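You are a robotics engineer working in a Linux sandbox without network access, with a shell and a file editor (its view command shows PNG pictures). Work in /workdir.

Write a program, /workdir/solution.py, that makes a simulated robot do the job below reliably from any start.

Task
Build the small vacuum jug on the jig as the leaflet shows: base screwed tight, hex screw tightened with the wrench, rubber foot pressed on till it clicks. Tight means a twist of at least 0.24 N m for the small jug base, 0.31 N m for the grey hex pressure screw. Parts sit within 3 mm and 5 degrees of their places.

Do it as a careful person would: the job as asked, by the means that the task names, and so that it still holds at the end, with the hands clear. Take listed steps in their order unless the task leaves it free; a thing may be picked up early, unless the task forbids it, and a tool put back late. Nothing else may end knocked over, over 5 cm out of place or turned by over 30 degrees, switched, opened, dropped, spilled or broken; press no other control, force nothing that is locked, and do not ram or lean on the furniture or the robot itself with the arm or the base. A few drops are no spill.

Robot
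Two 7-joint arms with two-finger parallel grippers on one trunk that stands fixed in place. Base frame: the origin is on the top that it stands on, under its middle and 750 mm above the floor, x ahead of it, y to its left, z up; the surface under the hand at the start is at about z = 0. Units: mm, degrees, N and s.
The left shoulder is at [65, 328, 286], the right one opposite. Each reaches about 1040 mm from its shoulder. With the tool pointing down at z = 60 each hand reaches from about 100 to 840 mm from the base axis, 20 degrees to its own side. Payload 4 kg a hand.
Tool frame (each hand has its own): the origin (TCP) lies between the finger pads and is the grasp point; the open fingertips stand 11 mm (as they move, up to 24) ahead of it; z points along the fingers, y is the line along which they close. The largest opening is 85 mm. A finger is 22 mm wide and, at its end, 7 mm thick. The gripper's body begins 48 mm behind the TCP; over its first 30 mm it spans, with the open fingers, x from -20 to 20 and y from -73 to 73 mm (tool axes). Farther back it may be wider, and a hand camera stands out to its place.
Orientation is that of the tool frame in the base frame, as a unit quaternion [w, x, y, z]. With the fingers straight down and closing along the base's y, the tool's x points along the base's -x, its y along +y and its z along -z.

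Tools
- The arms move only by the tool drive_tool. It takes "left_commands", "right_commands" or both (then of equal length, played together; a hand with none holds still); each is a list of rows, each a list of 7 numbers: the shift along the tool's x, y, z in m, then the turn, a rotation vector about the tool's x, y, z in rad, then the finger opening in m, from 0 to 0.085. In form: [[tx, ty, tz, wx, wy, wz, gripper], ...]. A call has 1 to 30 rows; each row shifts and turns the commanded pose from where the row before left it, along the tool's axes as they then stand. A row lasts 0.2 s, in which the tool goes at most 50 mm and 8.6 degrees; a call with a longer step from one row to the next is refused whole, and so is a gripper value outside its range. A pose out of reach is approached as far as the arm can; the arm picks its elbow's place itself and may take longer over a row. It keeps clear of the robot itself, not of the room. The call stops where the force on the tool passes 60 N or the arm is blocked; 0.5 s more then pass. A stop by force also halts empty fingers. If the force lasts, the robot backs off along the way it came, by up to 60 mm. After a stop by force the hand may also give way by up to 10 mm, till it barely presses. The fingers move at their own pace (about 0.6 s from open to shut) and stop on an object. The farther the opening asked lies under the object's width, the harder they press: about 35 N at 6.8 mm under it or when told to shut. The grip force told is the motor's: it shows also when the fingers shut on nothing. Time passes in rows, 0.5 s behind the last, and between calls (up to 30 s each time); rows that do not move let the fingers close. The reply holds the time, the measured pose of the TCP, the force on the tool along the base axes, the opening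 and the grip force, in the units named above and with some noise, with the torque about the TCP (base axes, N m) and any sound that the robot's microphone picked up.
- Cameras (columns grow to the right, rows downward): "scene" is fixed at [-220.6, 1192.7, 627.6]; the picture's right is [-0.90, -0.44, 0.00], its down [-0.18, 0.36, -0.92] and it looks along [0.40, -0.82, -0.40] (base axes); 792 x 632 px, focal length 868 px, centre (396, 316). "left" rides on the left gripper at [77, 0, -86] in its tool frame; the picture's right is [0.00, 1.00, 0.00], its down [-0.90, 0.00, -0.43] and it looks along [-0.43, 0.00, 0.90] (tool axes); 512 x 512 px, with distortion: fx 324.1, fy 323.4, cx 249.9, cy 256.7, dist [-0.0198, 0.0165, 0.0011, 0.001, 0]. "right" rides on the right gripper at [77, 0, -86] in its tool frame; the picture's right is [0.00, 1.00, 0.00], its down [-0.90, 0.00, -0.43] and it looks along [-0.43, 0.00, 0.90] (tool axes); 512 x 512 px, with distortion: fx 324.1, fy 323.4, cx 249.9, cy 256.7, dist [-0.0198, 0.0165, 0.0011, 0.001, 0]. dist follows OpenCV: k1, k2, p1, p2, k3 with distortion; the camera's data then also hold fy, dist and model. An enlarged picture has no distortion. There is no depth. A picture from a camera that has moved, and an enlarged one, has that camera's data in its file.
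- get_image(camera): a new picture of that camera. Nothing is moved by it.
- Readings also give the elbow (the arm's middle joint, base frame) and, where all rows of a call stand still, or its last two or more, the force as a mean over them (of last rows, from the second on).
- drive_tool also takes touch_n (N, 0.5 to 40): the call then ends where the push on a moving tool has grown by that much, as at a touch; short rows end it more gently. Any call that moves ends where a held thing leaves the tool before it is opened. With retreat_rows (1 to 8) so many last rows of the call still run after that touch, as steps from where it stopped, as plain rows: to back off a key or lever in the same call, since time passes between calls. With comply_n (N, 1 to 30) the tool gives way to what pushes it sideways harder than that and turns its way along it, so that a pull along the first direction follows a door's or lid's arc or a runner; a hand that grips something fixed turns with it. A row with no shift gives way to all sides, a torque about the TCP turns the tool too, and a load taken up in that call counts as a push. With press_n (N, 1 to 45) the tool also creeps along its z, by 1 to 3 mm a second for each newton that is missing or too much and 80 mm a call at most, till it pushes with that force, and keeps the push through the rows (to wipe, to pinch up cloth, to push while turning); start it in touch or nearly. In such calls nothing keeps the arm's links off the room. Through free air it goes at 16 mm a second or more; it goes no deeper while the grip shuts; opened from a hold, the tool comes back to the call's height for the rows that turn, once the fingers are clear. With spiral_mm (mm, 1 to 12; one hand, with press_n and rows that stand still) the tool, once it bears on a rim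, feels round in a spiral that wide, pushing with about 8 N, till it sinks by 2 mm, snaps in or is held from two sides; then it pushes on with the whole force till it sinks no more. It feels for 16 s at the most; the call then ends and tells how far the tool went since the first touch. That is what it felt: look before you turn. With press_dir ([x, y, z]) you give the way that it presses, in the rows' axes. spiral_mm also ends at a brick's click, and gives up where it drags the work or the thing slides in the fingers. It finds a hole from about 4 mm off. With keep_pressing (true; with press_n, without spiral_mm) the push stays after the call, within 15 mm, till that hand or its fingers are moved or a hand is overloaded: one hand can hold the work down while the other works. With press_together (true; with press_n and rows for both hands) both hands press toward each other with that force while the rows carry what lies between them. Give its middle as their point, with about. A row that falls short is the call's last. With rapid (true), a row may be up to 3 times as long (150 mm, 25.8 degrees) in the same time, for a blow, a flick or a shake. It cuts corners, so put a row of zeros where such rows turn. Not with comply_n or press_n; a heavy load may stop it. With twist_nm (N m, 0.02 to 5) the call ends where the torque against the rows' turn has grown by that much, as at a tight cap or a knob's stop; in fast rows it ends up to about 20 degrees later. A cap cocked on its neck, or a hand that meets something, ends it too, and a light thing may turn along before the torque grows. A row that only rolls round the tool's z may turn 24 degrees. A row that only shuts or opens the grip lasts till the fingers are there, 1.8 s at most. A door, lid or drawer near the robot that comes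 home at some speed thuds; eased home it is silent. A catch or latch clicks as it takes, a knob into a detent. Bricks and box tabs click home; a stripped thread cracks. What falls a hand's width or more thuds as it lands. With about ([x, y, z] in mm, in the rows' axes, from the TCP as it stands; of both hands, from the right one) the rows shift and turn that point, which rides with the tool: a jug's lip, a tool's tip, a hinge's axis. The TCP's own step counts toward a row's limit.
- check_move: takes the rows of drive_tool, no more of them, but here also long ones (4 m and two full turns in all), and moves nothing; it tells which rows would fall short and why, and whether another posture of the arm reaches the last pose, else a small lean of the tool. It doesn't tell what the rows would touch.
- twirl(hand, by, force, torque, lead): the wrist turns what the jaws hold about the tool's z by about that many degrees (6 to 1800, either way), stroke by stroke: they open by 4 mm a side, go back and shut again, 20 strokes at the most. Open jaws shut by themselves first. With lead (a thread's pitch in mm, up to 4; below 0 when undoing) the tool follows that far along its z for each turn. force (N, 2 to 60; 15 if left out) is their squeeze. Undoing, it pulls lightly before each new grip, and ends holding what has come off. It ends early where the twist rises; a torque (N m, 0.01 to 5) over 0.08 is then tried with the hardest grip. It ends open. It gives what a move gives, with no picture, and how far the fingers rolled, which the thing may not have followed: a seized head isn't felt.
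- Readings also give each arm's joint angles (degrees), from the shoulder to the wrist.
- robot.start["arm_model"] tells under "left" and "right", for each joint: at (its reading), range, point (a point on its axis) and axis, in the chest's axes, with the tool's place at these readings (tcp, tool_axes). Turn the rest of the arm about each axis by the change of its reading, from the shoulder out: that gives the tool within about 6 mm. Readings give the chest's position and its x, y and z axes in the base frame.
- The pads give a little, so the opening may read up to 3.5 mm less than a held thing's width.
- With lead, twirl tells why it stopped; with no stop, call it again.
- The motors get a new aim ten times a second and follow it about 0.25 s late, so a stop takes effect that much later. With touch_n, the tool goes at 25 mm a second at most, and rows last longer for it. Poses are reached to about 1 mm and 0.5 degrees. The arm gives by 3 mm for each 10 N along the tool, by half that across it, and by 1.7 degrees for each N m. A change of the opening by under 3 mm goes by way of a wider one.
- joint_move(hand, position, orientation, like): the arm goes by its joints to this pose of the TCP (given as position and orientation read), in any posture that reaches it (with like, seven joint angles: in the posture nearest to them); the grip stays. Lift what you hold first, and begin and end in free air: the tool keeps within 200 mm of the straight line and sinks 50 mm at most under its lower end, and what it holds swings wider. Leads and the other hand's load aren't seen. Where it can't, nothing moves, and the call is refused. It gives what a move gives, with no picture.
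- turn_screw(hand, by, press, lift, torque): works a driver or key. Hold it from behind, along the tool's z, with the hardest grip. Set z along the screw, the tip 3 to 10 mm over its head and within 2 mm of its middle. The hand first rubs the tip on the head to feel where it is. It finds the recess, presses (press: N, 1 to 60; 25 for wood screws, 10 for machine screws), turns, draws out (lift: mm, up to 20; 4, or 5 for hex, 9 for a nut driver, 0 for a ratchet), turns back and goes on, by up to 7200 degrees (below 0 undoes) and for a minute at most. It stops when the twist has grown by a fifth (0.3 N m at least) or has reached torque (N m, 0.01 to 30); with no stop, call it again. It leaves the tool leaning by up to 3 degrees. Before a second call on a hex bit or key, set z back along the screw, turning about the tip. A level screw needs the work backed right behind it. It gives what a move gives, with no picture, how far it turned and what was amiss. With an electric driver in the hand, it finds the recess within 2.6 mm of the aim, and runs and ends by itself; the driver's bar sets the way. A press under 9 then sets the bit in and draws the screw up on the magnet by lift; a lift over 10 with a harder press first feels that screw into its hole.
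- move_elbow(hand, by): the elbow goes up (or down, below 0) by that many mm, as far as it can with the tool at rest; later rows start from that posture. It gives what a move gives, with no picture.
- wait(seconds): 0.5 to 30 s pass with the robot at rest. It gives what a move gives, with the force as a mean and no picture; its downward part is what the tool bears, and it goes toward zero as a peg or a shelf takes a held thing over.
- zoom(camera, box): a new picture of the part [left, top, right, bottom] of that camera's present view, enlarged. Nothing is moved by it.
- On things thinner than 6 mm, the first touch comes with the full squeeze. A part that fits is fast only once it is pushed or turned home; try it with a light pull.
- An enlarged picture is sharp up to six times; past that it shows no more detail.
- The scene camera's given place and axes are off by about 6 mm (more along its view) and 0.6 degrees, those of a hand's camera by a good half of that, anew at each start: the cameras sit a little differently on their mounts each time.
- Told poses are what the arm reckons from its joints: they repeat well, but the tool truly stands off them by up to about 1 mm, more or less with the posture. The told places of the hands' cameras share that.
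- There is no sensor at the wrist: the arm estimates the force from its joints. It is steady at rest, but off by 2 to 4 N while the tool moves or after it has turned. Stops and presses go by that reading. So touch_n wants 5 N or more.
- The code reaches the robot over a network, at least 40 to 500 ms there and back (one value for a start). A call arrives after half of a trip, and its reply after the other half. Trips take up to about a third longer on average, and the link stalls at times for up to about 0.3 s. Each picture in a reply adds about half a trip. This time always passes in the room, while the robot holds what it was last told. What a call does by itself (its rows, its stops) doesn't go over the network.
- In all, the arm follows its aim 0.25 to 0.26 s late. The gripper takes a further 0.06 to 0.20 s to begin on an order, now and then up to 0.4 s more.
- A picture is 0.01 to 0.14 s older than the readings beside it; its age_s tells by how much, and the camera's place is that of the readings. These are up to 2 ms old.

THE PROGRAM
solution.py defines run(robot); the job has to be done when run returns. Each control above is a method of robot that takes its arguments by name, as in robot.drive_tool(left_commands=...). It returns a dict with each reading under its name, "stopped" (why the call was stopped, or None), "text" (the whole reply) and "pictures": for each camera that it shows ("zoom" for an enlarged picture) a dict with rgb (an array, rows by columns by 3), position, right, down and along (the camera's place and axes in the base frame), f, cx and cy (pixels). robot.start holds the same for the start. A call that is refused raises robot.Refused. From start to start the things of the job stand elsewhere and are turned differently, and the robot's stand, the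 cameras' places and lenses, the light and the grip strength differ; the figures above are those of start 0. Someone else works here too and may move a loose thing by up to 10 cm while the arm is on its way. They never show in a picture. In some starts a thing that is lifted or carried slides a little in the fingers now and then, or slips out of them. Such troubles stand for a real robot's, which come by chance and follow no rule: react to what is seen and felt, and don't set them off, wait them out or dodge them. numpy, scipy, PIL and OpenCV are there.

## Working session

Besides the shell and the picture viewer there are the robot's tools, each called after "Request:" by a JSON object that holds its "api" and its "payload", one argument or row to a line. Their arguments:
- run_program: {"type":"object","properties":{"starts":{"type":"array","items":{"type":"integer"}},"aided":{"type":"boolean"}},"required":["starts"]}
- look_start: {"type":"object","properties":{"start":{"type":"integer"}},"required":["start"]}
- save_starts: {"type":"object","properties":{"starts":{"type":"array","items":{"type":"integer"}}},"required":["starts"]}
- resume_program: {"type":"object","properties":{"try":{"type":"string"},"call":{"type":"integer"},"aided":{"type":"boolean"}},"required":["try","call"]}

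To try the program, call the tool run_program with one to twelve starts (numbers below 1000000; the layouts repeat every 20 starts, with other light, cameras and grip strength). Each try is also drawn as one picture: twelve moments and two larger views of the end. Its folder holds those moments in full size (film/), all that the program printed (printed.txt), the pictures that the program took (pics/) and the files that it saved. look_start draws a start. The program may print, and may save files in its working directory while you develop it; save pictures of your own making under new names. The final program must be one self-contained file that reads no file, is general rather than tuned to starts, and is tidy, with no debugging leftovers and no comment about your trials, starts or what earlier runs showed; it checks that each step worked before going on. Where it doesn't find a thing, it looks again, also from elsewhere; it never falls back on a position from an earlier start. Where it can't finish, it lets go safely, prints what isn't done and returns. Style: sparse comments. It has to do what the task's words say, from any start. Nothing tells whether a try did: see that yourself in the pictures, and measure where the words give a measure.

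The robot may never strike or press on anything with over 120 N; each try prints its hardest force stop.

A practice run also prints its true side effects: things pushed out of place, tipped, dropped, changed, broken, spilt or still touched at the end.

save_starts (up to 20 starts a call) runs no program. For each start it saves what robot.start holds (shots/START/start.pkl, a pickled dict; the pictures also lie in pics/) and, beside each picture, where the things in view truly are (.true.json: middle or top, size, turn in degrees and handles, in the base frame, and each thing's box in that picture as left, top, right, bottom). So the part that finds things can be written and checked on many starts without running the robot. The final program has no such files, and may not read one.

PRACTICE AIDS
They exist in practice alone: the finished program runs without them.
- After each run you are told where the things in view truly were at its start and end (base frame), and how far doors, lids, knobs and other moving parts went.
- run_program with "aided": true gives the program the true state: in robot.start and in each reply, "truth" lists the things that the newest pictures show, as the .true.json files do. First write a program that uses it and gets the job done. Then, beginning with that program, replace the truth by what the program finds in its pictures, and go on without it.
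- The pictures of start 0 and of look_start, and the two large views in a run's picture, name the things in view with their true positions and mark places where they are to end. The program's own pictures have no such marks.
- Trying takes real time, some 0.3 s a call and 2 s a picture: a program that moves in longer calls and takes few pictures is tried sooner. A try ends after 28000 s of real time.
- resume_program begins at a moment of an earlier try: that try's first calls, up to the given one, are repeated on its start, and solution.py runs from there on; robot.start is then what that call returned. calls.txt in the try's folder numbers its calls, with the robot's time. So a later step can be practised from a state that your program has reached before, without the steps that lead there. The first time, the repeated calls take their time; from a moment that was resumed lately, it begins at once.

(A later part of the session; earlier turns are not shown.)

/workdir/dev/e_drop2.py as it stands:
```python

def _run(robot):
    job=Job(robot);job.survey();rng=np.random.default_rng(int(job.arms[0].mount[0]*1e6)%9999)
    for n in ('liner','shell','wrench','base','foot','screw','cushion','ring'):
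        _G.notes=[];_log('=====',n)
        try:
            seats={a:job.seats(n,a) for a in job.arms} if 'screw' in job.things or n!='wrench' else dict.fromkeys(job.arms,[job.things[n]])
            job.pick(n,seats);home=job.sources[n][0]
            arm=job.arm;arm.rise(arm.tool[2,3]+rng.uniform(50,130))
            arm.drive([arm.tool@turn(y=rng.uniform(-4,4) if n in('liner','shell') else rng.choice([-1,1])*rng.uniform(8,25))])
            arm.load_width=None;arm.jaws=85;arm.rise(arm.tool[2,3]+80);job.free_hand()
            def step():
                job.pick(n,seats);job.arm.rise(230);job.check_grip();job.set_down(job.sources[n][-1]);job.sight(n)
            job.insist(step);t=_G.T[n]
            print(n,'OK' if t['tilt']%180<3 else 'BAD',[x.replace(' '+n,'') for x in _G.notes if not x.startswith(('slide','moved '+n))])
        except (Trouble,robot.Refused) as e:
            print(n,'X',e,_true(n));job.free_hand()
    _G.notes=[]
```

Request:
{"api": "run_program", "payload": {
  "starts": [2,3,6,7],
  "aided": true
}}

```text
start 2: the program ran to its end; ended at 5243 s after 1615 calls; force stops 1, the hardest at 61 N; side effects: stock cushions tipped; sj cushion on the floor; stock cushions on the floor; stock cushions was pushed out of place; picture: runs/025_start2/film.png
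truly, at the start (base frame, mm): small jug shell middle [235.0, 137.0, 53.0], turned 23.0 degrees; small seal ring middle [385.0, 386.0, 37.0], turned -90.0 degrees; small glass liner middle [273.0, 329.0, 66.0], turned 13.0 degrees; red rubber cushion middle [487.0, 422.0, 7.0], turned -5.0 degrees; small jug base middle [307.0, -104.0, 38.0], turned -171.0 degrees; grey hex pressure screw middle [393.0, -67.0, 11.0], turned 4.0 degrees; grey rubber foot middle [142.0, -252.0, 11.0], turned -100.0 degrees; leaflet middle [563.0, 112.0, 133.0], turned -96.0 degrees; bench socket wrench middle [407.0, -263.0, 36.0], turned -70.0 degrees
truly, at the end (base frame, mm): small jug shell middle [251.0, 512.0, 53.0], turned 30.0 degrees; small seal ring middle [450.0, 318.0, 3.0], turned 174.0 degrees; small glass liner middle [180.0, 411.0, 29.0], turned 93.0 degrees; red rubber cushion middle [335.0, 975.0, -743.0], turned 100.0 degrees; small jug base middle [544.0, 67.0, 33.0], turned 71.0 degrees; grey hex pressure screw middle [420.0, -6.0, 11.0], turned -69.0 degrees; grey rubber foot middle [126.0, -249.0, 11.0], turned -97.0 degrees; leaflet middle [575.0, 438.0, 133.0], turned -88.0 degrees; bench socket wrench middle [405.0, -274.0, 36.0], turned -68.0 degrees
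Trying again: the liner is nowhere to be seen.
Trying again: the liner is nowhere to be seen.
Trying again: the liner is nowhere to be seen.
liner X the liner is nowhere to be seen Tlin[185, 327, 29] y89 t90 z-1
shell OK ['moved liner 20', 'moved liner 53', 'moved liner 11', 'search', 'via 83>83', 'via 83>0']
wrench OK ['search']
Trying again: the base is nowhere to be seen.
Trying again: the base is nowhere to be seen.
Trying again: the base is nowhere to be seen.
base X the base is nowhere to be seen Tbas[544, 67, 33] y71 t102 z-21
foot OK ['search']
Trying again: the screw is nowhere to be seen.
Trying again: the screw is nowhere to be seen.
Trying again: the screw is nowhere to be seen.
screw X the screw is nowhere to be seen Tscr[420, -6, 11] y-69 t180 z0
cushion X the cushion is nowhere to be seen Tcus[335, 975, -743] y100 t180 z-750
ring OK ['search']
cpu 4062 []

start 3: the program ran to its end; ended at 5054 s after 1794 calls; force stops 1, the hardest at 81 N; side effects: small jug leaflet on the floor; sj liner broken; sj shell was dropped, not set down; small jug leaflet was dropped, not set down; picture: runs/025_start3/film.png
truly, at the start (base frame, mm): small jug shell middle [253.0, 355.0, 53.0], turned -90.0 degrees; small seal ring middle [385.0, 286.0, 37.0], turned -90.0 degrees; small glass liner middle [211.0, 210.0, 66.0], turned 41.0 degrees; red rubber cushion middle [272.0, 121.0, 7.0], turned -142.0 degrees; small jug base middle [162.0, -69.0, 38.0], turned 111.0 degrees; grey hex pressure screw middle [235.0, -334.0, 11.0], turned -90.0 degrees; grey rubber foot middle [137.0, -214.0, 11.0], turned -34.0 degrees; leaflet middle [553.0, -28.0, 133.0], turned -91.0 degrees; bench socket wrench middle [369.0, -277.0, 36.0], turned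 -108.0 degrees
truly, at the end (base frame, mm): small jug shell middle [271.0, 412.0, 53.0], turned 29.0 degrees; small seal ring middle [369.0, 285.0, 28.0], turned -75.0 degrees; small glass liner middle [-8495.0, 5706.0, -60720.0], turned 168.0 degrees; red rubber cushion middle [292.0, 78.0, 7.0], turned -49.0 degrees; small jug base middle [172.0, -349.0, 33.0], turned 8.0 degrees; grey hex pressure screw middle [240.0, 260.0, 11.0], turned 149.0 degrees; grey rubber foot middle [256.0, -338.0, 11.0], turned 95.0 degrees
Trying again: the liner is nowhere to be seen.
Trying again: the liner is nowhere to be seen.
Trying again: the liner is nowhere to be seen.
liner X the liner is nowhere to be seen Tlin[-8495, 5706, -60720] y168 t63 z-60785
shell OK ['moved ring 18', 'search', 'via 83>83', 'via 83>0', 'search', 'via 83>0']
Trying again: the wrench could not be picked up.
Trying again: the right hand did not get where it was sent.
Trying again: the wrench is nowhere to be seen.
wrench X the wrench is nowhere to be seen Twre[228, -642, 32] y164 t150 z-10
Trying again: the base is nowhere to be seen.
Trying again: the base is nowhere to be seen.
Trying again: the base is nowhere to be seen.
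base X the base is nowhere to be seen Tbas[170, -346, 33] y9 t102 z-23
foot OK ['search']
screw OK ['search', 'via 180>90', 'via 90>0', 'search', 'via 90>0', 'moved wrench 4', 'moved wrench 4', 'search', 'via 90>90', 'via 90>0']
cushion OK ['search', 'search']
ring X the ring is nowhere to be seen Trin[369, 285, 28] y-75 t80 z6
cpu 2857 []

start 6: the program ran to its end; ended at 5121 s after 1666 calls; force stops 2, the hardest at 72 N; side effects: sj liner broken; picture: runs/025_start6/film.png
truly, at the start (base frame, mm): small jug shell middle [382.0, 119.0, 53.0], turned 134.0 degrees; small seal ring middle [385.0, 286.0, 37.0], turned -90.0 degrees; small glass liner middle [139.0, 192.0, 66.0], turned 174.0 degrees; red rubber cushion middle [207.0, 82.0, 7.0], turned -155.0 degrees; small jug base middle [320.0, -310.0, 38.0], turned -109.0 degrees; grey hex pressure screw middle [318.0, -204.0, 11.0], turned -98.0 degrees; grey rubber foot middle [274.0, -429.0, 11.0], turned -151.0 degrees; leaflet middle [596.0, 43.0, 133.0], turned -95.0 degrees; bench socket wrench middle [442.0, -311.0, 36.0], turned -108.0 degrees; box of rubber feet middle [645.0, -520.0, 35.0], turned -94.0 degrees
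truly, at the end (base frame, mm): small jug shell middle [261.0, 407.0, 53.0], turned 88.0 degrees; small seal ring middle [285.0, 283.0, 3.0], turned -96.0 degrees; red rubber cushion middle [181.0, 80.0, 7.0], turned -54.0 degrees; small jug base middle [240.0, 219.0, 38.0], turned 65.0 degrees; grey hex pressure screw middle [319.0, -292.0, 12.0], turned -10.0 degrees; grey rubber foot middle [183.0, -399.0, 11.0], turned -161.0 degrees; leaflet middle [485.0, -31.0, 133.0], turned -86.0 degrees; box of cushions middle [655.0, 410.0, 30.0], turned -85.0 degrees
solution.py:524: RuntimeWarning: invalid value encountered in arcsin
  return np.array([heading(wrist), norm(wrist[:2]), tool[2, 3], roll, -np.degrees(np.arcsin(tool[2, 0]))])
Trying again: the liner is nowhere to be seen.
Trying again: the liner is nowhere to be seen.
Trying again: the liner is nowhere to be seen.
liner X the liner is nowhere to be seen Tlin[-8447, 5686, -60735] y-3 t77 z-60786
shell OK ['moved base 7', 'search', 'search', 'via 83>0', 'search', 'via 83>83', 'via 83>0']
Trying again: the wrench is nowhere to be seen.
Trying again: the wrench is nowhere to be seen.
Trying again: the wrench is nowhere to be seen.
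wrench X the wrench is nowhere to be seen Twre[242, -338, 32] y-179 t150 z-10
base OK ['search', 'search', 'via 102>0']
foot OK ['search', 'moved wrench 13', 'search']
Trying again: the screw is nowhere to be seen.
Trying again: the screw is nowhere to be seen.
Trying again: the screw is nowhere to be seen.
screw X the screw is nowhere to be seen Tscr[319, -292, 12] y-10 t61 z-11
cushion OK ['search', 'via 180>90', 'via 90>0']
ring OK ['search']
cpu 5123 []

start 7: the program ran to its end; ended at 3730 s after 1476 calls; force stops 0; side effects: sj liner was dropped, not set down; sj wrench was dropped, not set down; sj shell was dropped, not set down; picture: runs/025_start7/film.png
truly, at the start (base frame, mm): small jug shell middle [343.0, 201.0, 53.0], turned 121.0 degrees; small seal ring middle [385.0, 386.0, 37.0], turned -90.0 degrees; small glass liner middle [444.0, 71.0, 66.0], turned 47.0 degrees; red rubber cushion middle [196.0, 150.0, 7.0], turned -81.0 degrees; small jug base middle [234.0, -144.0, 38.0], turned -139.0 degrees; grey hex pressure screw middle [243.0, -4.0, 11.0], turned -93.0 degrees; grey rubber foot middle [242.0, -286.0, 11.0], turned -64.0 degrees; leaflet middle [615.0, 47.0, 133.0], turned -90.0 degrees; bench socket wrench middle [408.0, -245.0, 36.0], turned -79.0 degrees
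truly, at the end (base frame, mm): small jug shell middle [351.0, -445.0, 53.0], turned 149.0 degrees; small seal ring middle [341.0, 379.0, 7.0], turned -88.0 degrees; small glass liner middle [495.0, -52.0, 29.0], turned 2.0 degrees; red rubber cushion middle [181.0, 41.0, 7.0], turned -131.0 degrees; small jug base middle [161.0, -139.0, 38.0], turned 138.0 degrees; grey hex pressure screw middle [409.0, -147.0, 11.0], turned 1.0 degrees; grey rubber foot middle [239.0, -323.0, 11.0], turned -67.0 degrees; bench socket wrench middle [253.0, 514.0, 36.0], turned -126.0 degrees
Trying again: the liner is nowhere to be seen.
Trying again: the liner is nowhere to be seen.
Trying again: the liner is nowhere to be seen.
liner X the liner is nowhere to be seen Tlin[504, -52, 28] y0 t90 z-6
Trying again: a part slipped out of the fingers.
Trying again: a part slipped out of the fingers.
Trying again: a part slipped out of the fingers.
shell OK ['search', 'via 83>83', 'via 83>0', 'search', 'via 83>83', 'search', 'via 83>83', 'via 83>0', 'search', 'via 83>0', 'search', 'via 83>83', 'via 83>0']
Trying again: a part slipped out of the fingers.
wrench OK ['moved foot 11', 'search', 'via 150>95', 'via 95>0', 'search', 'via 95>95', 'via 95>0', 'search', 'search']
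base OK ['search', 'via 102>0']
foot OK ['search', 'search']
screw OK ['search', 'via 61>0', 'search']
cushion OK ['search', 'via 180>90', 'via 90>0']
Trying again: the ring is nowhere to be seen.
Trying again: the ring is nowhere to be seen.
Trying again: the ring is nowhere to be seen.
ring X the ring is nowhere to be seen Trin[341, 379, 7] y-88 t168 z0
cpu 1437 []
```

```bash
cd /workdir; for s in 2 3 6 7; do echo "== $s"; grep -n -B5 -E "passed|exceed|force limit|blocked|MOVED (leaflet|box)" runs/025_start$s/log.txt | cut -c1-250 | head -40; done
```

```text
== 2
52-[142 515s]   spot liner {'strictness': 0.4} [109.8 330.3  28.5] y-4.1 t90 ['12t90', '12t90', '12t90', '8t90'] Tlin[185, 327, 29] y89 t90 z-1 # 17
53-[148 531s]   spot liner {'strictness': 0.8} [126.8 324.6  28.5] y1.5 t90 ['18t90', '9t90', '9t90', '6t90'] Tlin[185, 327, 29] y89 t90 z-1 # 18
54-[148 531s]   plan liner None
55-[148 531s]   plan liner 370.0 right pick [ 99.6 659.3  33.8 -98.2 -60.0] place [  43.4  483.9   33.8 -103.4  -60.0] [ 500.1 -151.0   28.5] y-60.0 t90
56-[150 571s]    MOVED cushion [ -5.0 116.0   0.0] Tcus[482, 538, 7] y-8 t0 z0 tool [ 328.2 -485.0  389.8]
57:[150 571s]    ! ['stops so far: 1', 'r30: the arm was blocked'] [506.3, 175.1, 303.4] F [1.9, -1.0, 3.0] Mz -0.11 op 85.3
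--
88-[185 686s]   spot liner {'strictness': 0.8} [127.0 325.6  28.5] y0.5 t90 ['19t90', '10t90', '9t90', '7t90'] Tlin[185, 327, 29] y89 t90 z-1 # 22
89-[185 686s]   plan liner None
90-[185 686s]   plan liner 382.2 right pick [ 99.6 663.4  33.8 -99.1 -60.0] place [  43.4  483.9   33.8 -103.4  -60.0] [ 500.1 -151.0   28.5] y-60.0 t90
91-[186 719s]    ! ['stops so far: 1'] [328.4, 485.2, 390.3] F [-0.2, -0.1, 0.7] Mz -0.15 op 85.3
92-[187 726s]    MOVED cushion [  -6.0  196.0 -717.0] Tcus[476, 734, -710] y17 t50 z-735 tool [ 328.7 -485.0  390.2]
93:[187 726s]    ! ['heard: thud', 'stops so far: 2, the hardest at 61 N', 'r30: the force on the tool passed its limit at 61 N (the readings are from after the stop)'] [509.3, 167.8, 285.1] F [-2.1, 1.3, 1.7] Mz -0.04 op 85.3
== 3
28-[91 266s]    MOVED liner [-9.0 -5.0  0.0] Tlin[353, -581, 29] y-151 t90 z-6 tool [ 349.4 -543.5   38.9]
29-[91 266s]  set [ 399.9 -629.0   28.5] y-240.0 t90 ['Tlin[353, -581, 29] y-151 t90 z-6']
30-[91 266s]   plan liner 15.3 left pick [-75.9 674.1  35.0  15.9 -52.0] place [ -8.7 403.2 108.3 -51.3  38.0] [360.0 440.0   0.0] y-240.0 t0
31-[95 307s]    MOVED liner [ -79.0 -180.0 -380.0] Tlin[274, -761, -351] y-96 t58 z-421 tool [ 618.2 -159.6  251.3]
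32-[95 307s]    MOVED wrench [-58.0  16.0   0.0] Twre[311, -261, 36] y-141 t0 z0 tool [ 618.2 -159.6  251.3]
33:[95 307s]    ! ['stops so far: 1, the hardest at 81 N', 'r20: the force on the tool passed its limit at 81 N (the readings are from after the stop) (hand on the other arm)'] [348.7, -542.6, 251.4] F [-3.9, 4.4, 2.7] Mz 0.3 op 86.8
== 6
30-[89 275s]   plan liner 15.2 left pick [-74.3 679.2  35.0  14.3 -52.0] place [ 41.1 396.4 108.3  18.9  38.0] [260.0 420.0   0.0] y-120.0 t0
31-[93 320s]    MOVED liner [-62.0 -80.0   0.0] Tlin[339, -644, 29] y-128 t90 z-12 tool [ 628.2 -155.9  255.1]
32-[93 320s]    MOVED base [-22.0   8.0   0.0] Tbas[298, -302, 38] y-114 t0 z0 tool [ 628.2 -155.9  255.1]
33-[93 320s]    MOVED foot [-54.0  17.0   0.0] Tfoo[220, -412, 11] y-171 t0 z0 tool [ 628.2 -155.9  255.1]
34-[93 320s]    MOVED wrench [-180.0 -129.0    0.0] Twre[262, -440, 36] y-139 t0 z0 tool [ 628.2 -155.9  255.1]
35:[93 320s]    ! ['stops so far: 1, the hardest at 64 N', 'r19: the force on the tool passed its limit at 64 N (the readings are from after the stop) (hand on the other arm)'] [421.7, -505.9, 255.5] F [1.2, 4.1, 1.8] Mz -0.49 op 85.2
--
287-[433 1307s] ===== shell
288-[433 1307s]   plan shell 2.8 right pick [ 55.5 555.2  94.8 -72.5   0.0] place [ 45.4 379.4 104.8  74.6   0.0] [326.2 -59.7  10.0] y0.1 t0
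289-[434 1343s]    ! ['stops so far: 1, the hardest at 64 N'] [493.5, -385.4, 276.6] F [2.1, -0.6, 2.0] Mz -0.1 op 85.2
290-[435 1347s]    MOVED shell [-127.0   38.0    0.0] Tshe[255, 157, 53] y113 t0 z0 tool [ 493.5 -385.4  276.6]
291-[435 1347s]    MOVED base [-7.0  2.0  0.0] Tbas[291, -300, 38] y-115 t0 z0 tool [ 493.5 -385.4  276.6]
292:[435 1347s]    ! ['stops so far: 2, the hardest at 72 N', 'r15: the force on the tool passed its limit at 72 N (the readings are from after the stop)'] [451.9, 58.4, 242.5] F [1.4, -0.4, -0.8] Mz 0.13 op 84.8
== 7
```

```bash
cd /workdir && sed -n '/===== shell/,/===== base/p' runs/025_start7/log.txt | grep -v -E "plan .* None|freed" | cut -c1-210 | head -110
```

```text
[462 1282s] ===== shell
[462 1282s]   plan shell 3.3 left pick [-23.3 299.5  94.8 -75.8   0.0] place [-47.8 391.4 104.8  97.8   0.0] [323.1  40.2  10.0] y0.1 t0
[465 1322s]  sight shell True 0.34 [335.3 210.6   0.0] y-149.3 t0 d [ 0.2 -0.9  0.0 -0.2] Tshe[343, 201, 53] y121 t0 z0 z# 183
[468 1329s]  took shell op 71.2 [  6  18 -20 128  11  35  64] Tshe[342, 200, 78] y121 t0 z24
[468 1329s] picked shell op 71.2 gf 26.1 [  6  18 -20 128  11  35  64]
[471 1332s]  SLIDE shell [-26.3 159.2 246.9  91.0] tool [335.8 211.8 325.1]
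[471 1332s]  ! ['heard: thud'] [335.8, 211.8, 325.1] F [-1.0, 0.0, -0.8] Mz -0.02 op 85.2
[479 1342s]   spot shell {'strictness': 0.4} [226.9 208.3  25.5] y-218.4 t83 ['11t83', '10t83', '10t83', '7t83'] Tshe[175, 229, 28] y45 t83 z-31 # 52
[485 1356s]   spot shell {'strictness': 0.8} [221.7 203.0  25.5] y-223.3 t83 ['9t83', '5t83', '4t83', '4t83'] Tshe[175, 229, 28] y45 t83 z-31 # 53
[485 1356s]   plan shell 10.9 right pick [ 66.3 533.0  46.0  73.3 -30.0] place [  0.2 420.0  46.0 -90.2 -30.0] [ 480.0 -398.4   25.5] y-92.8 t83
[490 1399s]  sight shell True 0.36 [221.4 202.5  25.5] y-224.6 t83 d [-0.3 -0.5  0.0 -1.4] Tshe[175, 229, 28] y45 t83 z-31 z# 190
[493 1407s]  took shell op 72.0 [ 43  57 -43  87  11  34  63] Tshe[175, 229, 53] y45 t84 z-5
[495 1415s]     SLIDE shell [  8.2  -0.4 -14.4  22.0] tool [ 501.8 -467.7  205.0]
[497 1421s]    ! ['r17: touch'] [479.7, -483.3, 42.6] F [-1.6, 0.3, 2.4] Mz 0.31 op 72.0
[498 1423s]    ! ['r4: touch'] [479.7, -483.2, 42.6] F [0.1, 0.0, 0.4] Mz 0.04 op 72.0
[500 1426s]  set [ 480.0 -398.4   25.5] y-92.8 t83 ['Tshe[496, -431, 28] y-176 t83 z-31']
[500 1426s]   plan shell 18.1 right pick [-37.4 528.6  46.2 127.4 -30.0] place [ 24.4 346.7  99.5  57.6  53.0] [ 340.0 -440.0    0.0] y-120.0 t0
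[504 1449s]  sight shell False 0.09 [ 476.6 -392.5   25.5] y-85.2 t83 d [-3.4  5.8  0.0  7.6] Tshe[496, -431, 28] y-176 t83 z-31 z# 191
[511 1462s]   spot shell {'strictness': 0.4} [ 477.0 -377.0   25.5] y-85.0 t83 ['19t83', '10t83', '10t83', '9t83'] Tshe[496, -431, 28] y-176 t83 z-31 # 54
[517 1487s]   spot shell {'strictness': 0.8} [ 477.8 -377.0   25.5] y-86.0 t83 ['19t83', '19t83', '11t83', '7t83'] Tshe[496, -431, 28] y-176 t83 z-31 # 55
[517 1487s]   plan shell 1.4 right pick [-17.9 450.6  47.6 -65.3   0.0] place [-20.9 449.7  47.6 -69.1   0.0] [ 480.0 -398.4   25.5] y-92.8 t83
[519 1521s]  sight shell True 0.32 [ 478.3 -377.1   25.5] y-86.0 t83 d [ 0.4 -0.0  0.0  0.0] Tshe[496, -431, 28] y-176 t83 z-31 z# 198
[522 1528s]  took shell op 72.0 [-20  37  -3 104   3  40 -68] Tshe[496, -431, 53] y-176 t83 z-5
[523 1530s]    SLIDE shell [ 69.1  -1.5 160.1   0.0] tool [ 489.5 -468.1  208.2]
[523 1530s]   EXC drive  Lost('a part slipped out of the fingers')
[523 1530s]  EXC set_down  Lost('a part slipped out of the fingers')
[523 1530s] EXC pick ('shell',) Lost('a part slipped out of the fingers')
[532 1540s]   spot shell {'strictness': 0.4} [ 478.3 -449.8   25.5] y-73.3 t83 ['16t83', '8t83', '8t83', '6t83'] Tshe[507, -498, 28] y-163 t83 z-31 # 56
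[538 1564s]   spot shell {'strictness': 0.8} [ 478.3 -449.8   25.5] y-73.0 t83 ['17t83', '17t83', '9t83', '6t83'] Tshe[507, -498, 28] y-163 t83 z-31 # 57
[538 1564s]   plan shell 9.6 right pick [ -7.8 398.4  46.0 -62.3 -30.0] place [  0.2 420.0  46.0 -90.2 -30.0] [ 480.0 -398.4   25.5] y-92.8 t83
[540 1599s]  sight shell True 0.32 [ 478.6 -450.0   25.5] y-72.9 t83 d [ 0.4 -0.2  0.0  0.1] Tshe[507, -498, 28] y-163 t83 z-31 z# 205
[543 1606s]  took shell op 72.0 [   9   39   24  116   44   16 -103] Tshe[507, -498, 52] y-163 t84 z-6
[546 1614s]    ! ['r16: touch'] [480.7, -482.5, 45.4] F [-0.6, 0.0, 1.6] Mz -0.14 op 72.0
[547 1615s]    ! ['r4: touch'] [480.5, -482.5, 45.4] F [-0.3, 0.2, 0.0] Mz 0.02 op 72.0
[549 1618s]  set [ 480.0 -398.4   25.5] y-92.8 t83 ['Tshe[491, -453, 28] y177 t83 z-31']
[549 1618s]   plan shell 18.1 right pick [-37.4 528.6  46.2 127.4 -30.0] place [ 24.4 346.7  99.5  57.6  53.0] [ 340.0 -440.0    0.0] y-120.0 t0
[554 1642s]  sight shell True 0.35 [ 479.7 -397.6   25.5] y-92.9 t83 d [-0.3  0.8  0.0 -0.1] Tshe[491, -453, 28] y177 t83 z-31 z# 206
[557 1649s]  took shell op 71.5 [-71  72 -72  88  39  71  89] Tshe[490, -452, 52] y177 t84 z-6
[558 1651s]    SLIDE shell [-129.2    6.1  171.2   -1.0] tool [ 477.5 -493.1  260.3]
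[558 1651s]    ! ['r5: the held thing left the tool'] [477.5, -493.1, 260.3] F [0.6, 0.4, 0.9] Mz 0.13 op 61.9
[558 1651s]   EXC drive  Lost('a part slipped out of the fingers')
[558 1651s]  EXC set_down  Lost('a part slipped out of the fingers')
[558 1651s] EXC pick ('shell',) Lost('a part slipped out of the fingers')
[566 1665s]   spot shell {'strictness': 0.4} [ 500.5 -420.5   25.5] y-107.9 t83 ['20t83', '13t83', '11t83', '10t83'] Tshe[497, -477, 28] y162 t83 z-31 # 58
[572 1693s]   spot shell {'strictness': 0.8} [ 500.3 -420.1   25.5] y-107.9 t83 ['20t83', '20t83', '11t83', '7t83'] Tshe[497, -477, 28] y162 t83 z-31 # 59
[572 1693s]   plan shell 18.2 right pick [-41.7 501.9  46.2 116.7 -30.0] place [ 24.4 346.7  99.5  57.6  53.0] [ 340.0 -440.0    0.0] y-120.0 t0
[575 1730s]  sight shell True 0.32 [ 500.3 -420.1   25.5] y-108.0 t83 d [ 0.0 -0.1  0.0 -0.1] Tshe[497, -477, 28] y162 t83 z-31 z# 213
[578 1737s]  took shell op 72.0 [-77  71 -72  93  40  63  77] Tshe[497, -476, 53] y162 t84 z-5
[580 1746s]     SLIDE shell [ 68.2 117.9  57.9  75.0] tool [ 342.6 -429.8  196.4]
[580 1746s]     ! ['heard: thud'] [342.6, -429.8, 196.4] F [1.1, -0.9, 1.4] Mz 0.33 op 61.9
[580 1746s]    EXC drive  Lost('a part slipped out of the fingers')
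[580 1746s]   EXC reach  Lost('a part slipped out of the fingers')
[580 1746s]  EXC set_down  Lost('a part slipped out of the fingers')
[580 1746s] EXC pick ('shell',) Lost('a part slipped out of the fingers')
[589 1761s]   spot shell {'strictness': 0.4} [ 285.9 -511.4   25.5] y16.0 t83 ['21t83', '8t83', '6t83', '6t83'] Tshe[334, -486, 28] y-74 t83 z-31 # 60
[595 1787s]   spot shell {'strictness': 0.8} [ 286.9 -512.7   25.5] y16.5 t83 ['17t83', '8t83', '3t83', '3t83'] Tshe[334, -486, 28] y-74 t83 z-31 # 61
[595 1787s]   plan shell 0.9 right pick [-25.8 348.8  47.6  45.2   0.0] place [-20.9 449.7  47.6 -69.1   0.0] [ 480.0 -398.4   25.5] y-92.8 t83
[597 1819s]  sight shell True 0.26 [ 286.7 -512.6   25.5] y16.3 t83 d [-0.2  0.0  0.0 -0.2] Tshe[334, -486, 28] y-74 t83 z-31 z# 220
[600 1827s]  took shell op 72.0 [-43  30 -23 123  22  30  23] Tshe[334, -486, 52] y-73 t84 z-6
[603 1836s]    ! ['r16: touch'] [480.0, -490.9, 48.3] F [-0.7, -0.6, 2.6] Mz 0.01 op 72.0
[604 1838s]    ! ['r6: touch'] [480.8, -490.8, 47.5] F [-0.3, 0.0, -0.7] Mz -0.21 op 72.0
[606 1841s]  set [ 480.0 -398.4   25.5] y-92.8 t83 ['Tshe[493, -450, 28] y178 t83 z-31']
[606 1841s]   plan shell 18.1 right pick [-37.4 528.6  46.2 127.4 -30.0] place [ 24.4 346.7  99.5  57.6  53.0] [ 340.0 -440.0    0.0] y-120.0 t0
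[610 1864s]  sight shell True 0.35 [ 480.6 -394.7   25.5] y-92.0 t83 d [0.6 3.6 0.0 0.8] Tshe[493, -450, 28] y178 t83 z-31 z# 221
[613 1872s]  took shell op 71.5 [-67  65 -60  87  27  65  99] Tshe[492, -449, 53] y178 t84 z-6
[618 1887s]    ! ['r17: touch'] [340.8, -430.8, 99.7] F [1.0, -0.1, 0.0] Mz -0.01 op 71.5
[619 1888s]    ! ['r4: touch'] [341.8, -431.0, 99.5] F [-0.1, -0.2, 0.4] Mz -0.11 op 71.5
[621 1891s]  set [ 340.0 -440.0    0.0] y-120.0 t0 ['Tshe[351, -446, 53] y148 t0 z0']
[621 1891s]   plan shell 0.5 right pick [-21.4 300.8  94.8 -18.6   0.0] place [ 54.6 455.9 104.8  25.4   0.0] [324.0  41.7  10.0] y0.0 t0
[624 1898s]  sight shell True 0.41 [ 341.7 -438.4    0.0] y-122.0 t0 d [ 1.7  1.6  0.0 -2.0] Tshe[351, -446, 53] y148 t0 z0 z# 222
[627 1904s]  took shell op 70.3 [-39  19 -22 128  13  35 -35] Tshe[353, -446, 78] y149 t0 z25
[627 1904s] picked shell op 70.3 gf 24.4 [-39  19 -22 128  13  35 -35]
[629 1906s] inhand shell [ 340.3 -438.8  134.7] y-122.0 t0 [43, 44, 29, 25, 11] used [-1.0 -1.9 -0.0  0.0 -0.0] Tshe[351, -445, 188] y149 t0 z134 z# 223
[632 1913s]   ! ['r16: touch'] [340.8, -438.9, 95.6] F [0.2, -0.4, 0.5] Mz 0.07 op 70.3
[633 1915s]   ! ['r4: touch'] [340.9, -439.0, 95.6] F [0.0, 0.0, 0.0] Mz -0.09 op 70.3
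[635 1917s] set [ 341.7 -438.4    0.0] y-122.0 t0 ['Tshe[351, -445, 53] y149 t0 z0']
[636 1917s] sight shell True 0.43 [ 341.5 -437.9    0.0] y-121.8 t0 d [-0.2  0.5  0.0  0.2] Tshe[351, -445, 53] y149 t0 z0 z# 224
[636 1917s] ===== wrench
[636 1917s]   plan wrench 1.7 right pick [ 14.1 358.3  54.4  87.2   0.0] place [ 54.6 455.9 229.9 -27.3   0.0] [324.0  41.7 175.5] y27.3 t0
[639 1924s]  sight wrench True 0.26 [ 407.7 -243.2    0.0] y-258.9 t0 d [ 0.2 -0.6  0.0 -0.2] Twre[408, -245, 36] y-79 t0 z0 z# 225
[642 1931s]  took wrench op 36.0 [-19  37 -47 120  42  41  46] Twre[408, -244, 61] y-79 t0 z25
[642 1931s] picked wrench op 36.0 gf 29.6 [-19  37 -47 120  42  41  46]
[645 1935s]  SLIDE wrench [  0.4 -34.1 237.3  55.0] tool [ 406.8 -243.6  286.7]
[645 1935s]  ! ['heard: thud'] [406.8, -243.6, 286.7] F [-0.4, 1.3, -0.5] Mz -0.16 op 85.2
[646 1936s]  MOVED foot [-8.0 -8.0  0.0] Tfoo[234, -294, 11] y-62 t0 z0 tool [ 406.8 -243.6  286.7]
[653 1947s]   spot wrench {'strictness': 0.4} [ 320.1 -189.1   63.3] y59.8 t150 ['16t150', '14t150', '8t95', '8t95'] Twre[306, -183, 32] y-120 t150 z-10 # 62
[659 1967s]   spot wrench {'strictness': 0.8} [ 320.4 -190.0   63.3] y59.6 t150 ['13t150', '9t150', '5t150', '4t150'] Twre[306, -183, 32] y-120 t150 z-10 # 63
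[659 1967s]   plan wrench 7.3 left pick [-75.3 448.8  58.0  44.9 -30.0] place [ 15.4 371.6  32.8 -45.4  25.0] [316.1 487.6  23.7] y60.0 t95
[662 2007s]  sight wrench True 0.18 [ 318.9 -190.8   63.3] y61.5 t150 d [-1.5 -0.9  0.0  1.9] Twre[306, -183, 32] y-120 t150 z-10 z# 232
[665 2014s]  took wrench op 42.4 [  69   41  -10  104   67   31 -105] Twre[306, -184, 57] y-120 t150 z14
[670 2028s]    ! ['r14: touch'] [305.6, 493.7, 38.2] F [-0.2, -0.2, -3.8] Mz -0.03 op 42.4
[671 2030s]    ! ['r5: touch'] [305.9, 493.8, 38.0] F [0.4, -1.6, -2.6] Mz -0.08 op 42.4
[673 2032s]  set [316.1 487.6  23.7] y60.0 t95 ['Twre[286, 505, 21] y-121 t95 z-11']
[673 2032s]   plan wrench 16.7 left pick [  85.9  294.0   29.4 -115.9  -52.0] place [ 11.6 398.1  26.7 -41.6  43.0] [260.0 520.0   0.0] y-120.0 t0
[677 2043s]  sight wrench True 0.33 [315.9 486.3  23.7] y58.8 t95 d [-0.2 -1.3  0.0 -1.2] Twre[286, 505, 21] y-121 t95 z-11 z# 233
[680 2050s]  took wrench op 42.4 [-113   58  -38  134  -37   24  152] Twre[286, 505, 44] y-121 t98 z10
[684 2064s]    ! ['r15: touch'] [268.5, 515.7, 30.5] F [0.8, -2.3, -2.8] Mz -0.1 op 42.4
[685 2066s]    ! ['r4: touch'] [268.7, 515.7, 30.1] F [-0.5, -0.9, -4.5] Mz -0.07 op 42.4
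[687 2069s]    MOVED wrench [-58.0  17.0 -15.0] Twre[205, 537, 21] y-126 t95 z-9 tool [268.6 515.8  30.1]
[687 2069s]  set [260.0 520.0   0.0] y-120.0 t0 ['Twre[205, 537, 21] y-126 t95 z-9']
[687 2069s]   plan wrench 0.5 left pick [ 43.5 275.9  54.4  16.5   0.0] place [-47.8 391.4 229.9  15.0   0.0] [323.1  40.2 175.5] y-212.7 t0
[690 2075s]  sight wrench False 0.05 [253.2 523.1   0.0] y-112.5 t0 d [-6.8  3.1  0.0  7.5] Twre[207, 539, 21] y-126 t95 z-10 z# 234
[697 2084s]   spot wrench {'strictness': 0.4} [232.7 517.7  23.7] y52.6 t95 ['19t95', '14t95', '12t95', '12t95'] Twre[207, 539, 21] y-126 t95 z-10 # 64
[703 2103s]   spot wrench {'strictness': 0.8} [234.8 518.6  23.7] y55.3 t95 ['12t95', '7t95', '7t95', '5t95'] Twre[207, 539, 21] y-126 t95 z-10 # 65
[703 2103s]   plan wrench 32.7 left pick [  94.7  329.3   30.5 -129.4  -45.0] place [  9.2 418.7  25.6 -39.2  50.0] [260.0 520.0   0.0] y-120.0 t0
[703 2103s]   plan wrench 13.3 left pick [  84.5  291.6   32.4 -119.2  -30.0] place [ 37.5 405.3  32.4 -67.5 -30.0] [536.1 487.6  23.7] y60.0 t95
[706 2139s]  sight wrench True 0.25 [235.6 517.8  23.7] y54.0 t95 d [ 0.9 -0.8  0.0 -1.3] Twre[207, 539, 21] y-126 t95 z-10 z# 241
[709 2146s]  took wrench op 42.4 [-93  35 -12 135 -39  32 156] Twre[207, 540, 46] y-126 t95 z16
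[713 2156s]    ! ['r16: touch'] [515.3, 498.3, 33.4] F [-2.3, 0.9, -1.5] Mz -0.18 op 42.4
[714 2158s]    ! ['r4: touch'] [515.1, 499.4, 33.3] F [-0.4, 0.8, -1.9] Mz -0.03 op 42.4
```

```bash
cd /workdir
sed -n 18,34p runs/025_start3/log.txt | cut -c1-220; sed -n 18,30p runs/025_start6/log.txt | cut -c1-220; sed -n 14,58p runs/025_start2/log.txt | cut -c1-200; sed -n 88,97p runs/025_start3/calls.txt | cut -c1-300
```

```text
[60 170s] freed
[69 188s]   spot liner {'strictness': 0.4} [207.7 190.8  28.5] y-90.9 t90 ['11t90', '10t90', '8t90', '8t90'] Tlin[207, 125, 29] y-1 t90 z-12 # 9
[75 199s]   spot liner {'strictness': 0.8} [208.2 190.5  28.5] y-91.0 t90 ['23t90', '23t90', '10t90', '10t90'] Tlin[207, 125, 29] y-1 t90 z-12 # 10
[75 199s]   plan liner None
[75 199s]   plan liner 0.2 right pick [ 70.8 445.3  39.1  18.2   0.0] place [-36.2 359.4  39.1 -23.8   0.0] [ 399.9 -629.0   28.5] y-240.0 t90
[80 241s]  sight liner True 0.37 [207.2 191.5  28.5] y-91.1 t90 d [-1.0  1.0  0.0 -0.1] Tlin[207, 125, 29] y-1 t90 z-12 z# 23
[81 246s]     MOVED cushion [ 35.0 -66.0   0.0] Tcus[307, 55, 7] y-136 t0 z0 tool [207.0  90.7 121.9]
[83 248s]  took liner op 56.4 [ 49  42 -33 104  32  43 -10] Tlin[206, 126, 53] y-2 t90 z13
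[88 262s]    ! ['r17: touch'] [349.3, -544.0, 39.1] F [-0.3, 0.8, 1.6] Mz 0.17 op 56.4
[89 263s]    ! ['r4: touch'] [349.6, -543.5, 39.1] F [-0.5, 0.8, 0.6] Mz -0.05 op 56.4
[91 266s]    MOVED liner [-9.0 -5.0  0.0] Tlin[353, -581, 29] y-151 t90 z-6 tool [ 349.4 -543.5   38.9]
[91 266s]  set [ 399.9 -629.0   28.5] y-240.0 t90 ['Tlin[353, -581, 29] y-151 t90 z-6']
[91 266s]   plan liner 15.3 left pick [-75.9 674.1  35.0  15.9 -52.0] place [ -8.7 403.2 108.3 -51.3  38.0] [360.0 440.0   0.0] y-240.0 t0
[95 307s]    MOVED liner [ -79.0 -180.0 -380.0] Tlin[274, -761, -351] y-96 t58 z-421 tool [ 618.2 -159.6  251.3]
[95 307s]    MOVED wrench [-58.0  16.0   0.0] Twre[311, -261, 36] y-141 t0 z0 tool [ 618.2 -159.6  251.3]
[95 307s]    ! ['stops so far: 1, the hardest at 81 N', 'r20: the force on the tool passed its limit at 81 N (the readings are from after the stop) (hand on the other arm)'] [348.7, -542.6, 251.4] F [-3.9, 4.4, 2.7] Mz 0
[95 307s]  EXC reach  Blocked('the left hand did not get where it was sent')
[59 176s]  ! ['heard: thud'] [138.3, 192.3, 290.0] F [0.2, -0.4, -0.9] Mz -0.05 op 85.2
[61 179s] freed
[68 197s]   spot liner {'strictness': 0.4} [155.6 186.6  28.5] y-16.6 t90 ['14t90', '14t90', '8t90', '7t90'] Tlin[219, 168, 29] y-107 t90 z-6 # 9
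[74 209s]   spot liner {'strictness': 0.8} [156.4 188.1  28.5] y-17.1 t90 ['20t90', '20t90', '9t90', '8t90'] Tlin[219, 168, 29] y-107 t90 z-6 # 10
[74 209s]   plan liner 41.3 right pick [ 52.0 560.4  37.6 110.9 -30.0] place [-110.8  394.4  105.3  -39.2   60.0] [ 160.0 -560.0    0.0] y30.0 t0
[74 209s]   plan liner 2.9 right pick [ 68.6 525.0  39.1  94.4   0.0] place [-34.4 375.7  39.1 -25.6   0.0] [ 419.9 -629.0   28.5] y-240.0 t90
[78 250s]  sight liner True 0.28 [155.5 189.3  28.5] y-17.4 t90 d [-0.9  1.2  0.0 -0.3] Tlin[219, 168, 29] y-107 t90 z-6 z# 23
[81 257s]  took liner op 56.8 [ 48  50 -36  88  35  54  67] Tlin[219, 167, 53] y-108 t90 z18
[86 271s]    ! ['r17: touch'] [369.6, -542.4, 39.0] F [-1.7, -1.7, 0.1] Mz 0.02 op 56.8
[87 272s]    ! ['r4: touch'] [369.6, -541.9, 39.0] F [1.1, 0.1, 1.3] Mz 0.01 op 56.8
[89 275s]    MOVED liner [8.0 5.0 0.0] Tlin[401, -564, 29] y30 t90 z-12 tool [ 369.7 -541.9   38.9]
[89 275s]  set [ 419.9 -629.0   28.5] y-240.0 t90 ['Tlin[401, -564, 29] y30 t90 z-12']
[89 275s]   plan liner 15.2 left pick [-74.3 679.2  35.0  14.3 -52.0] place [ 41.1 396.4 108.3  18.9  38.0] [260.0 420.0   0.0] y-120.0 t0
[48 167s]  sight liner True 0.36 [273.3 329.3   0.0] y0.0 t0 d [0.1 0.7 0.0 0.0] Tlin[273, 329, 66] y13 t0 z0 z# 16
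[51 175s]  took liner op 56.8 [  2  12   3 133  -1  45   2] Tlin[273, 330, 91] y13 t0 z25
[51 175s] picked liner op 56.8 gf 41.5 [  2  12   3 133  -1  45   2]
[54 179s]  SLIDE liner [-37.7  -4.2 248.0  98.0] tool [275.7 329.4 325.4]
[54 179s]  ! ['heard: thud'] [275.7, 329.4, 325.4] F [0.3, -0.6, -0.6] Mz -0.22 op 85.3
[56 182s] freed
[62 191s]   spot liner {'strictness': 0.4} [250.2 324.8  28.5] y-180.6 t90 ['12t90', '11t90', '11t90', '8t90'] Tlin[185, 327, 29] y89 t90 z-1 # 9
[68 206s]   spot liner {'strictness': 0.8} [250.4 325.7  28.5] y-180.6 t90 ['19t90', '9t90', '9t90', '6t90'] Tlin[185, 327, 29] y89 t90 z-1 # 10
[68 206s]   plan liner 291.4 right pick [ 101.7  673.0   36.0 -102.3  -45.0] place [ 35.2 399.3 107.5 -35.2  45.0] [ 160.0 -100.0    0.0] y-180.0 t0
[68 206s]   plan liner None
[71 249s]    ! ['right hand out of reach, approached as far as the arm can: row 9 (row 9: the arm would meet the other arm; short by 10.0 mm and 0.0 degrees)'] [168.4, 215.5, 177.5] F [-0.8, -0.1, 0.3
[72 250s]    ! ['right hand out of reach, approached as far as the arm can: row 1 (row 1: the arm would meet the other arm; short by 32.0 mm and 0.0 degrees)'] [168.8, 215.3, 177.8] F [-1.1, -0.1, 0.2
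[72 250s]  EXC reach  Blocked('the right hand did not get where it was sent')
[73 252s]    ! ['right hand out of reach, approached as far as the arm can: row 1 (row 1: the arm would meet the other arm; short by 34.0 mm and 0.0 degrees)'] [168.8, 215.3, 177.8] F [-0.9, -0.5, 0.2
[82 272s]   spot liner {'strictness': 0.4} [250.5 324.6  28.5] y-180.9 t90 ['12t90', '6t90', '6t90', '6t90'] Tlin[185, 327, 29] y89 t90 z-1 # 11
[88 286s]   spot liner {'strictness': 0.8} [250.4 325.5  28.5] y-180.6 t90 ['19t90', '10t90', '8t90', '6t90'] Tlin[185, 327, 29] y89 t90 z-1 # 12
[88 286s]   plan liner 311.1 right pick [ 101.7  672.8   36.0 -102.3  -45.0] place [ 35.2 399.3 107.5 -35.2  45.0] [ 160.0 -100.0    0.0] y-180.0 t0
[88 286s]   plan liner None
[91 329s]    ! ['right hand out of reach, approached as far as the arm can: row 9 (row 9: the arm would meet the other arm; short by 13.0 mm and 0.0 degrees)'] [163.2, 210.8, 176.8] F [1.3, -1.2, -0.1
[92 330s]    ! ['right hand out of reach, approached as far as the arm can: row 1 (row 1: the arm would meet the other arm; short by 32.0 mm and 0.0 degrees)'] [163.5, 210.7, 177.0] F [1.2, -1.4, 0.2]
[92 330s]  EXC reach  Blocked('the right hand did not get where it was sent')
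[93 332s]    ! ['right hand out of reach, approached as far as the arm can: row 1 (row 1: the arm would meet the other arm; short by 30.0 mm and 0.0 degrees)'] [163.5, 210.7, 181.2] F [-0.2, -0.7, -0.
[102 352s]   spot liner {'strictness': 0.4} [106.4 330.3  28.5] y-3.6 t90 ['12t90', '11t90', '11t90', '8t90'] Tlin[185, 327, 29] y89 t90 z-1 # 13
[108 367s]   spot liner {'strictness': 0.8} [250.4 325.5  28.5] y-180.6 t90 ['18t90', '10t90', '10t90', '7t90'] Tlin[185, 327, 29] y89 t90 z-1 # 14
[108 367s]   plan liner 331.1 right pick [ 101.7  672.8   36.0 -102.3  -45.0] place [ 35.2 399.3 107.5 -35.2  45.0] [ 160.0 -100.0    0.0] y-180.0 t0
[108 367s]   plan liner None
[111 410s]    ! ['right hand out of reach, approached as far as the arm can: row 9 (row 9: the arm would meet the other arm; short by 13.0 mm and 0.0 degrees)'] [166.6, 212.5, 181.4] F [1.4, -1.3, -0.
[112 411s]    ! ['right hand out of reach, approached as far as the arm can: row 1 (row 1: the arm would meet the other arm; short by 33.0 mm and 0.0 degrees)'] [167.3, 213.1, 181.9] F [0.9, -1.1, 0.1
[112 411s]  EXC reach  Blocked('the right hand did not get where it was sent')
[113 412s]    ! ['right hand out of reach, approached as far as the arm can: row 1 (row 1: the arm would meet the other arm; short by 27.0 mm and 0.0 degrees)'] [167.1, 213.1, 187.0] F [0.4, -0.4, 0.1
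[121 432s]   spot liner {'strictness': 0.4} [106.5 330.3  28.5] y-3.6 t90 ['12t90', '12t90', '12t90', '8t90'] Tlin[185, 327, 29] y89 t90 z-1 # 15
[127 446s]   spot liner {'strictness': 0.8} [250.5 325.4  28.5] y-180.6 t90 ['19t90', '10t90', '9t90', '7t90'] Tlin[185, 327, 29] y89 t90 z-1 # 16
[127 446s]   plan liner 351.5 right pick [ 101.7  672.7   36.0 -102.3  -45.0] place [ 35.2 399.3 107.5 -35.2  45.0] [ 160.0 -100.0    0.0] y-180.0 t0
[127 446s]   plan liner None
[130 489s]    ! ['right hand out of reach, approached as far as the arm can: row 9 (row 9: the arm would meet the other arm; short by 13.0 mm and 0.0 degrees)'] [167.8, 211.9, 179.1] F [1.4, -0.4, -0.
[131 490s]    ! ['right hand out of reach, approached as far as the arm can: row 1 (row 1: the arm would meet the other arm; short by 32.0 mm and 0.0 degrees)'] [168.4, 211.8, 178.9] F [1.9, -0.6, -1.
[131 490s]  EXC reach  Blocked('the right hand did not get where it was sent')
[132 492s]    ! ['right hand out of reach, approached as far as the arm can: row 1 (row 1: the arm would meet the other arm; short by 17.0 mm and 0.0 degrees)'] [168.4, 211.8, 196.2] F [2.0, -1.4, -0.
[142 515s]   spot liner {'strictness': 0.4} [109.8 330.3  28.5] y-4.1 t90 ['12t90', '12t90', '12t90', '8t90'] Tlin[185, 327, 29] y89 t90 z-1 # 17
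[148 531s]   spot liner {'strictness': 0.8} [126.8 324.6  28.5] y1.5 t90 ['18t90', '9t90', '9t90', '6t90'] Tlin[185, 327, 29] y89 t90 z-1 # 18
[148 531s]   plan liner None
[148 531s]   plan liner 370.0 right pick [ 99.6 659.3  33.8 -98.2 -60.0] place [  43.4  483.9   33.8 -103.4  -60.0] [ 500.1 -151.0   28.5] y-60.0 t90
[150 571s]    MOVED cushion [ -5.0 116.0   0.0] Tcus[482, 538, 7] y-8 t0 z0 tool [ 328.2 -485.0  389.8]
[150 571s]    ! ['stops so far: 1', 'r30: the arm was blocked'] [506.3, 175.1, 303.4] F [1.9, -1.0, 3.0] Mz -0.11 op 85.3
[150 571s]  EXC reach  Blocked('the right hand did not get where it was sent')
88 261.6 s drive_tool
89 263.2 s drive_tool
90 264.5 s drive_tool
91 265.9 s drive_tool
92 293.4 s drive_tool
93 295.4 s drive_tool
94 302.1 s drive_tool
95 306.7 s drive_tool
96 308.1 s drive_tool
97 314.7 s drive_tool
```

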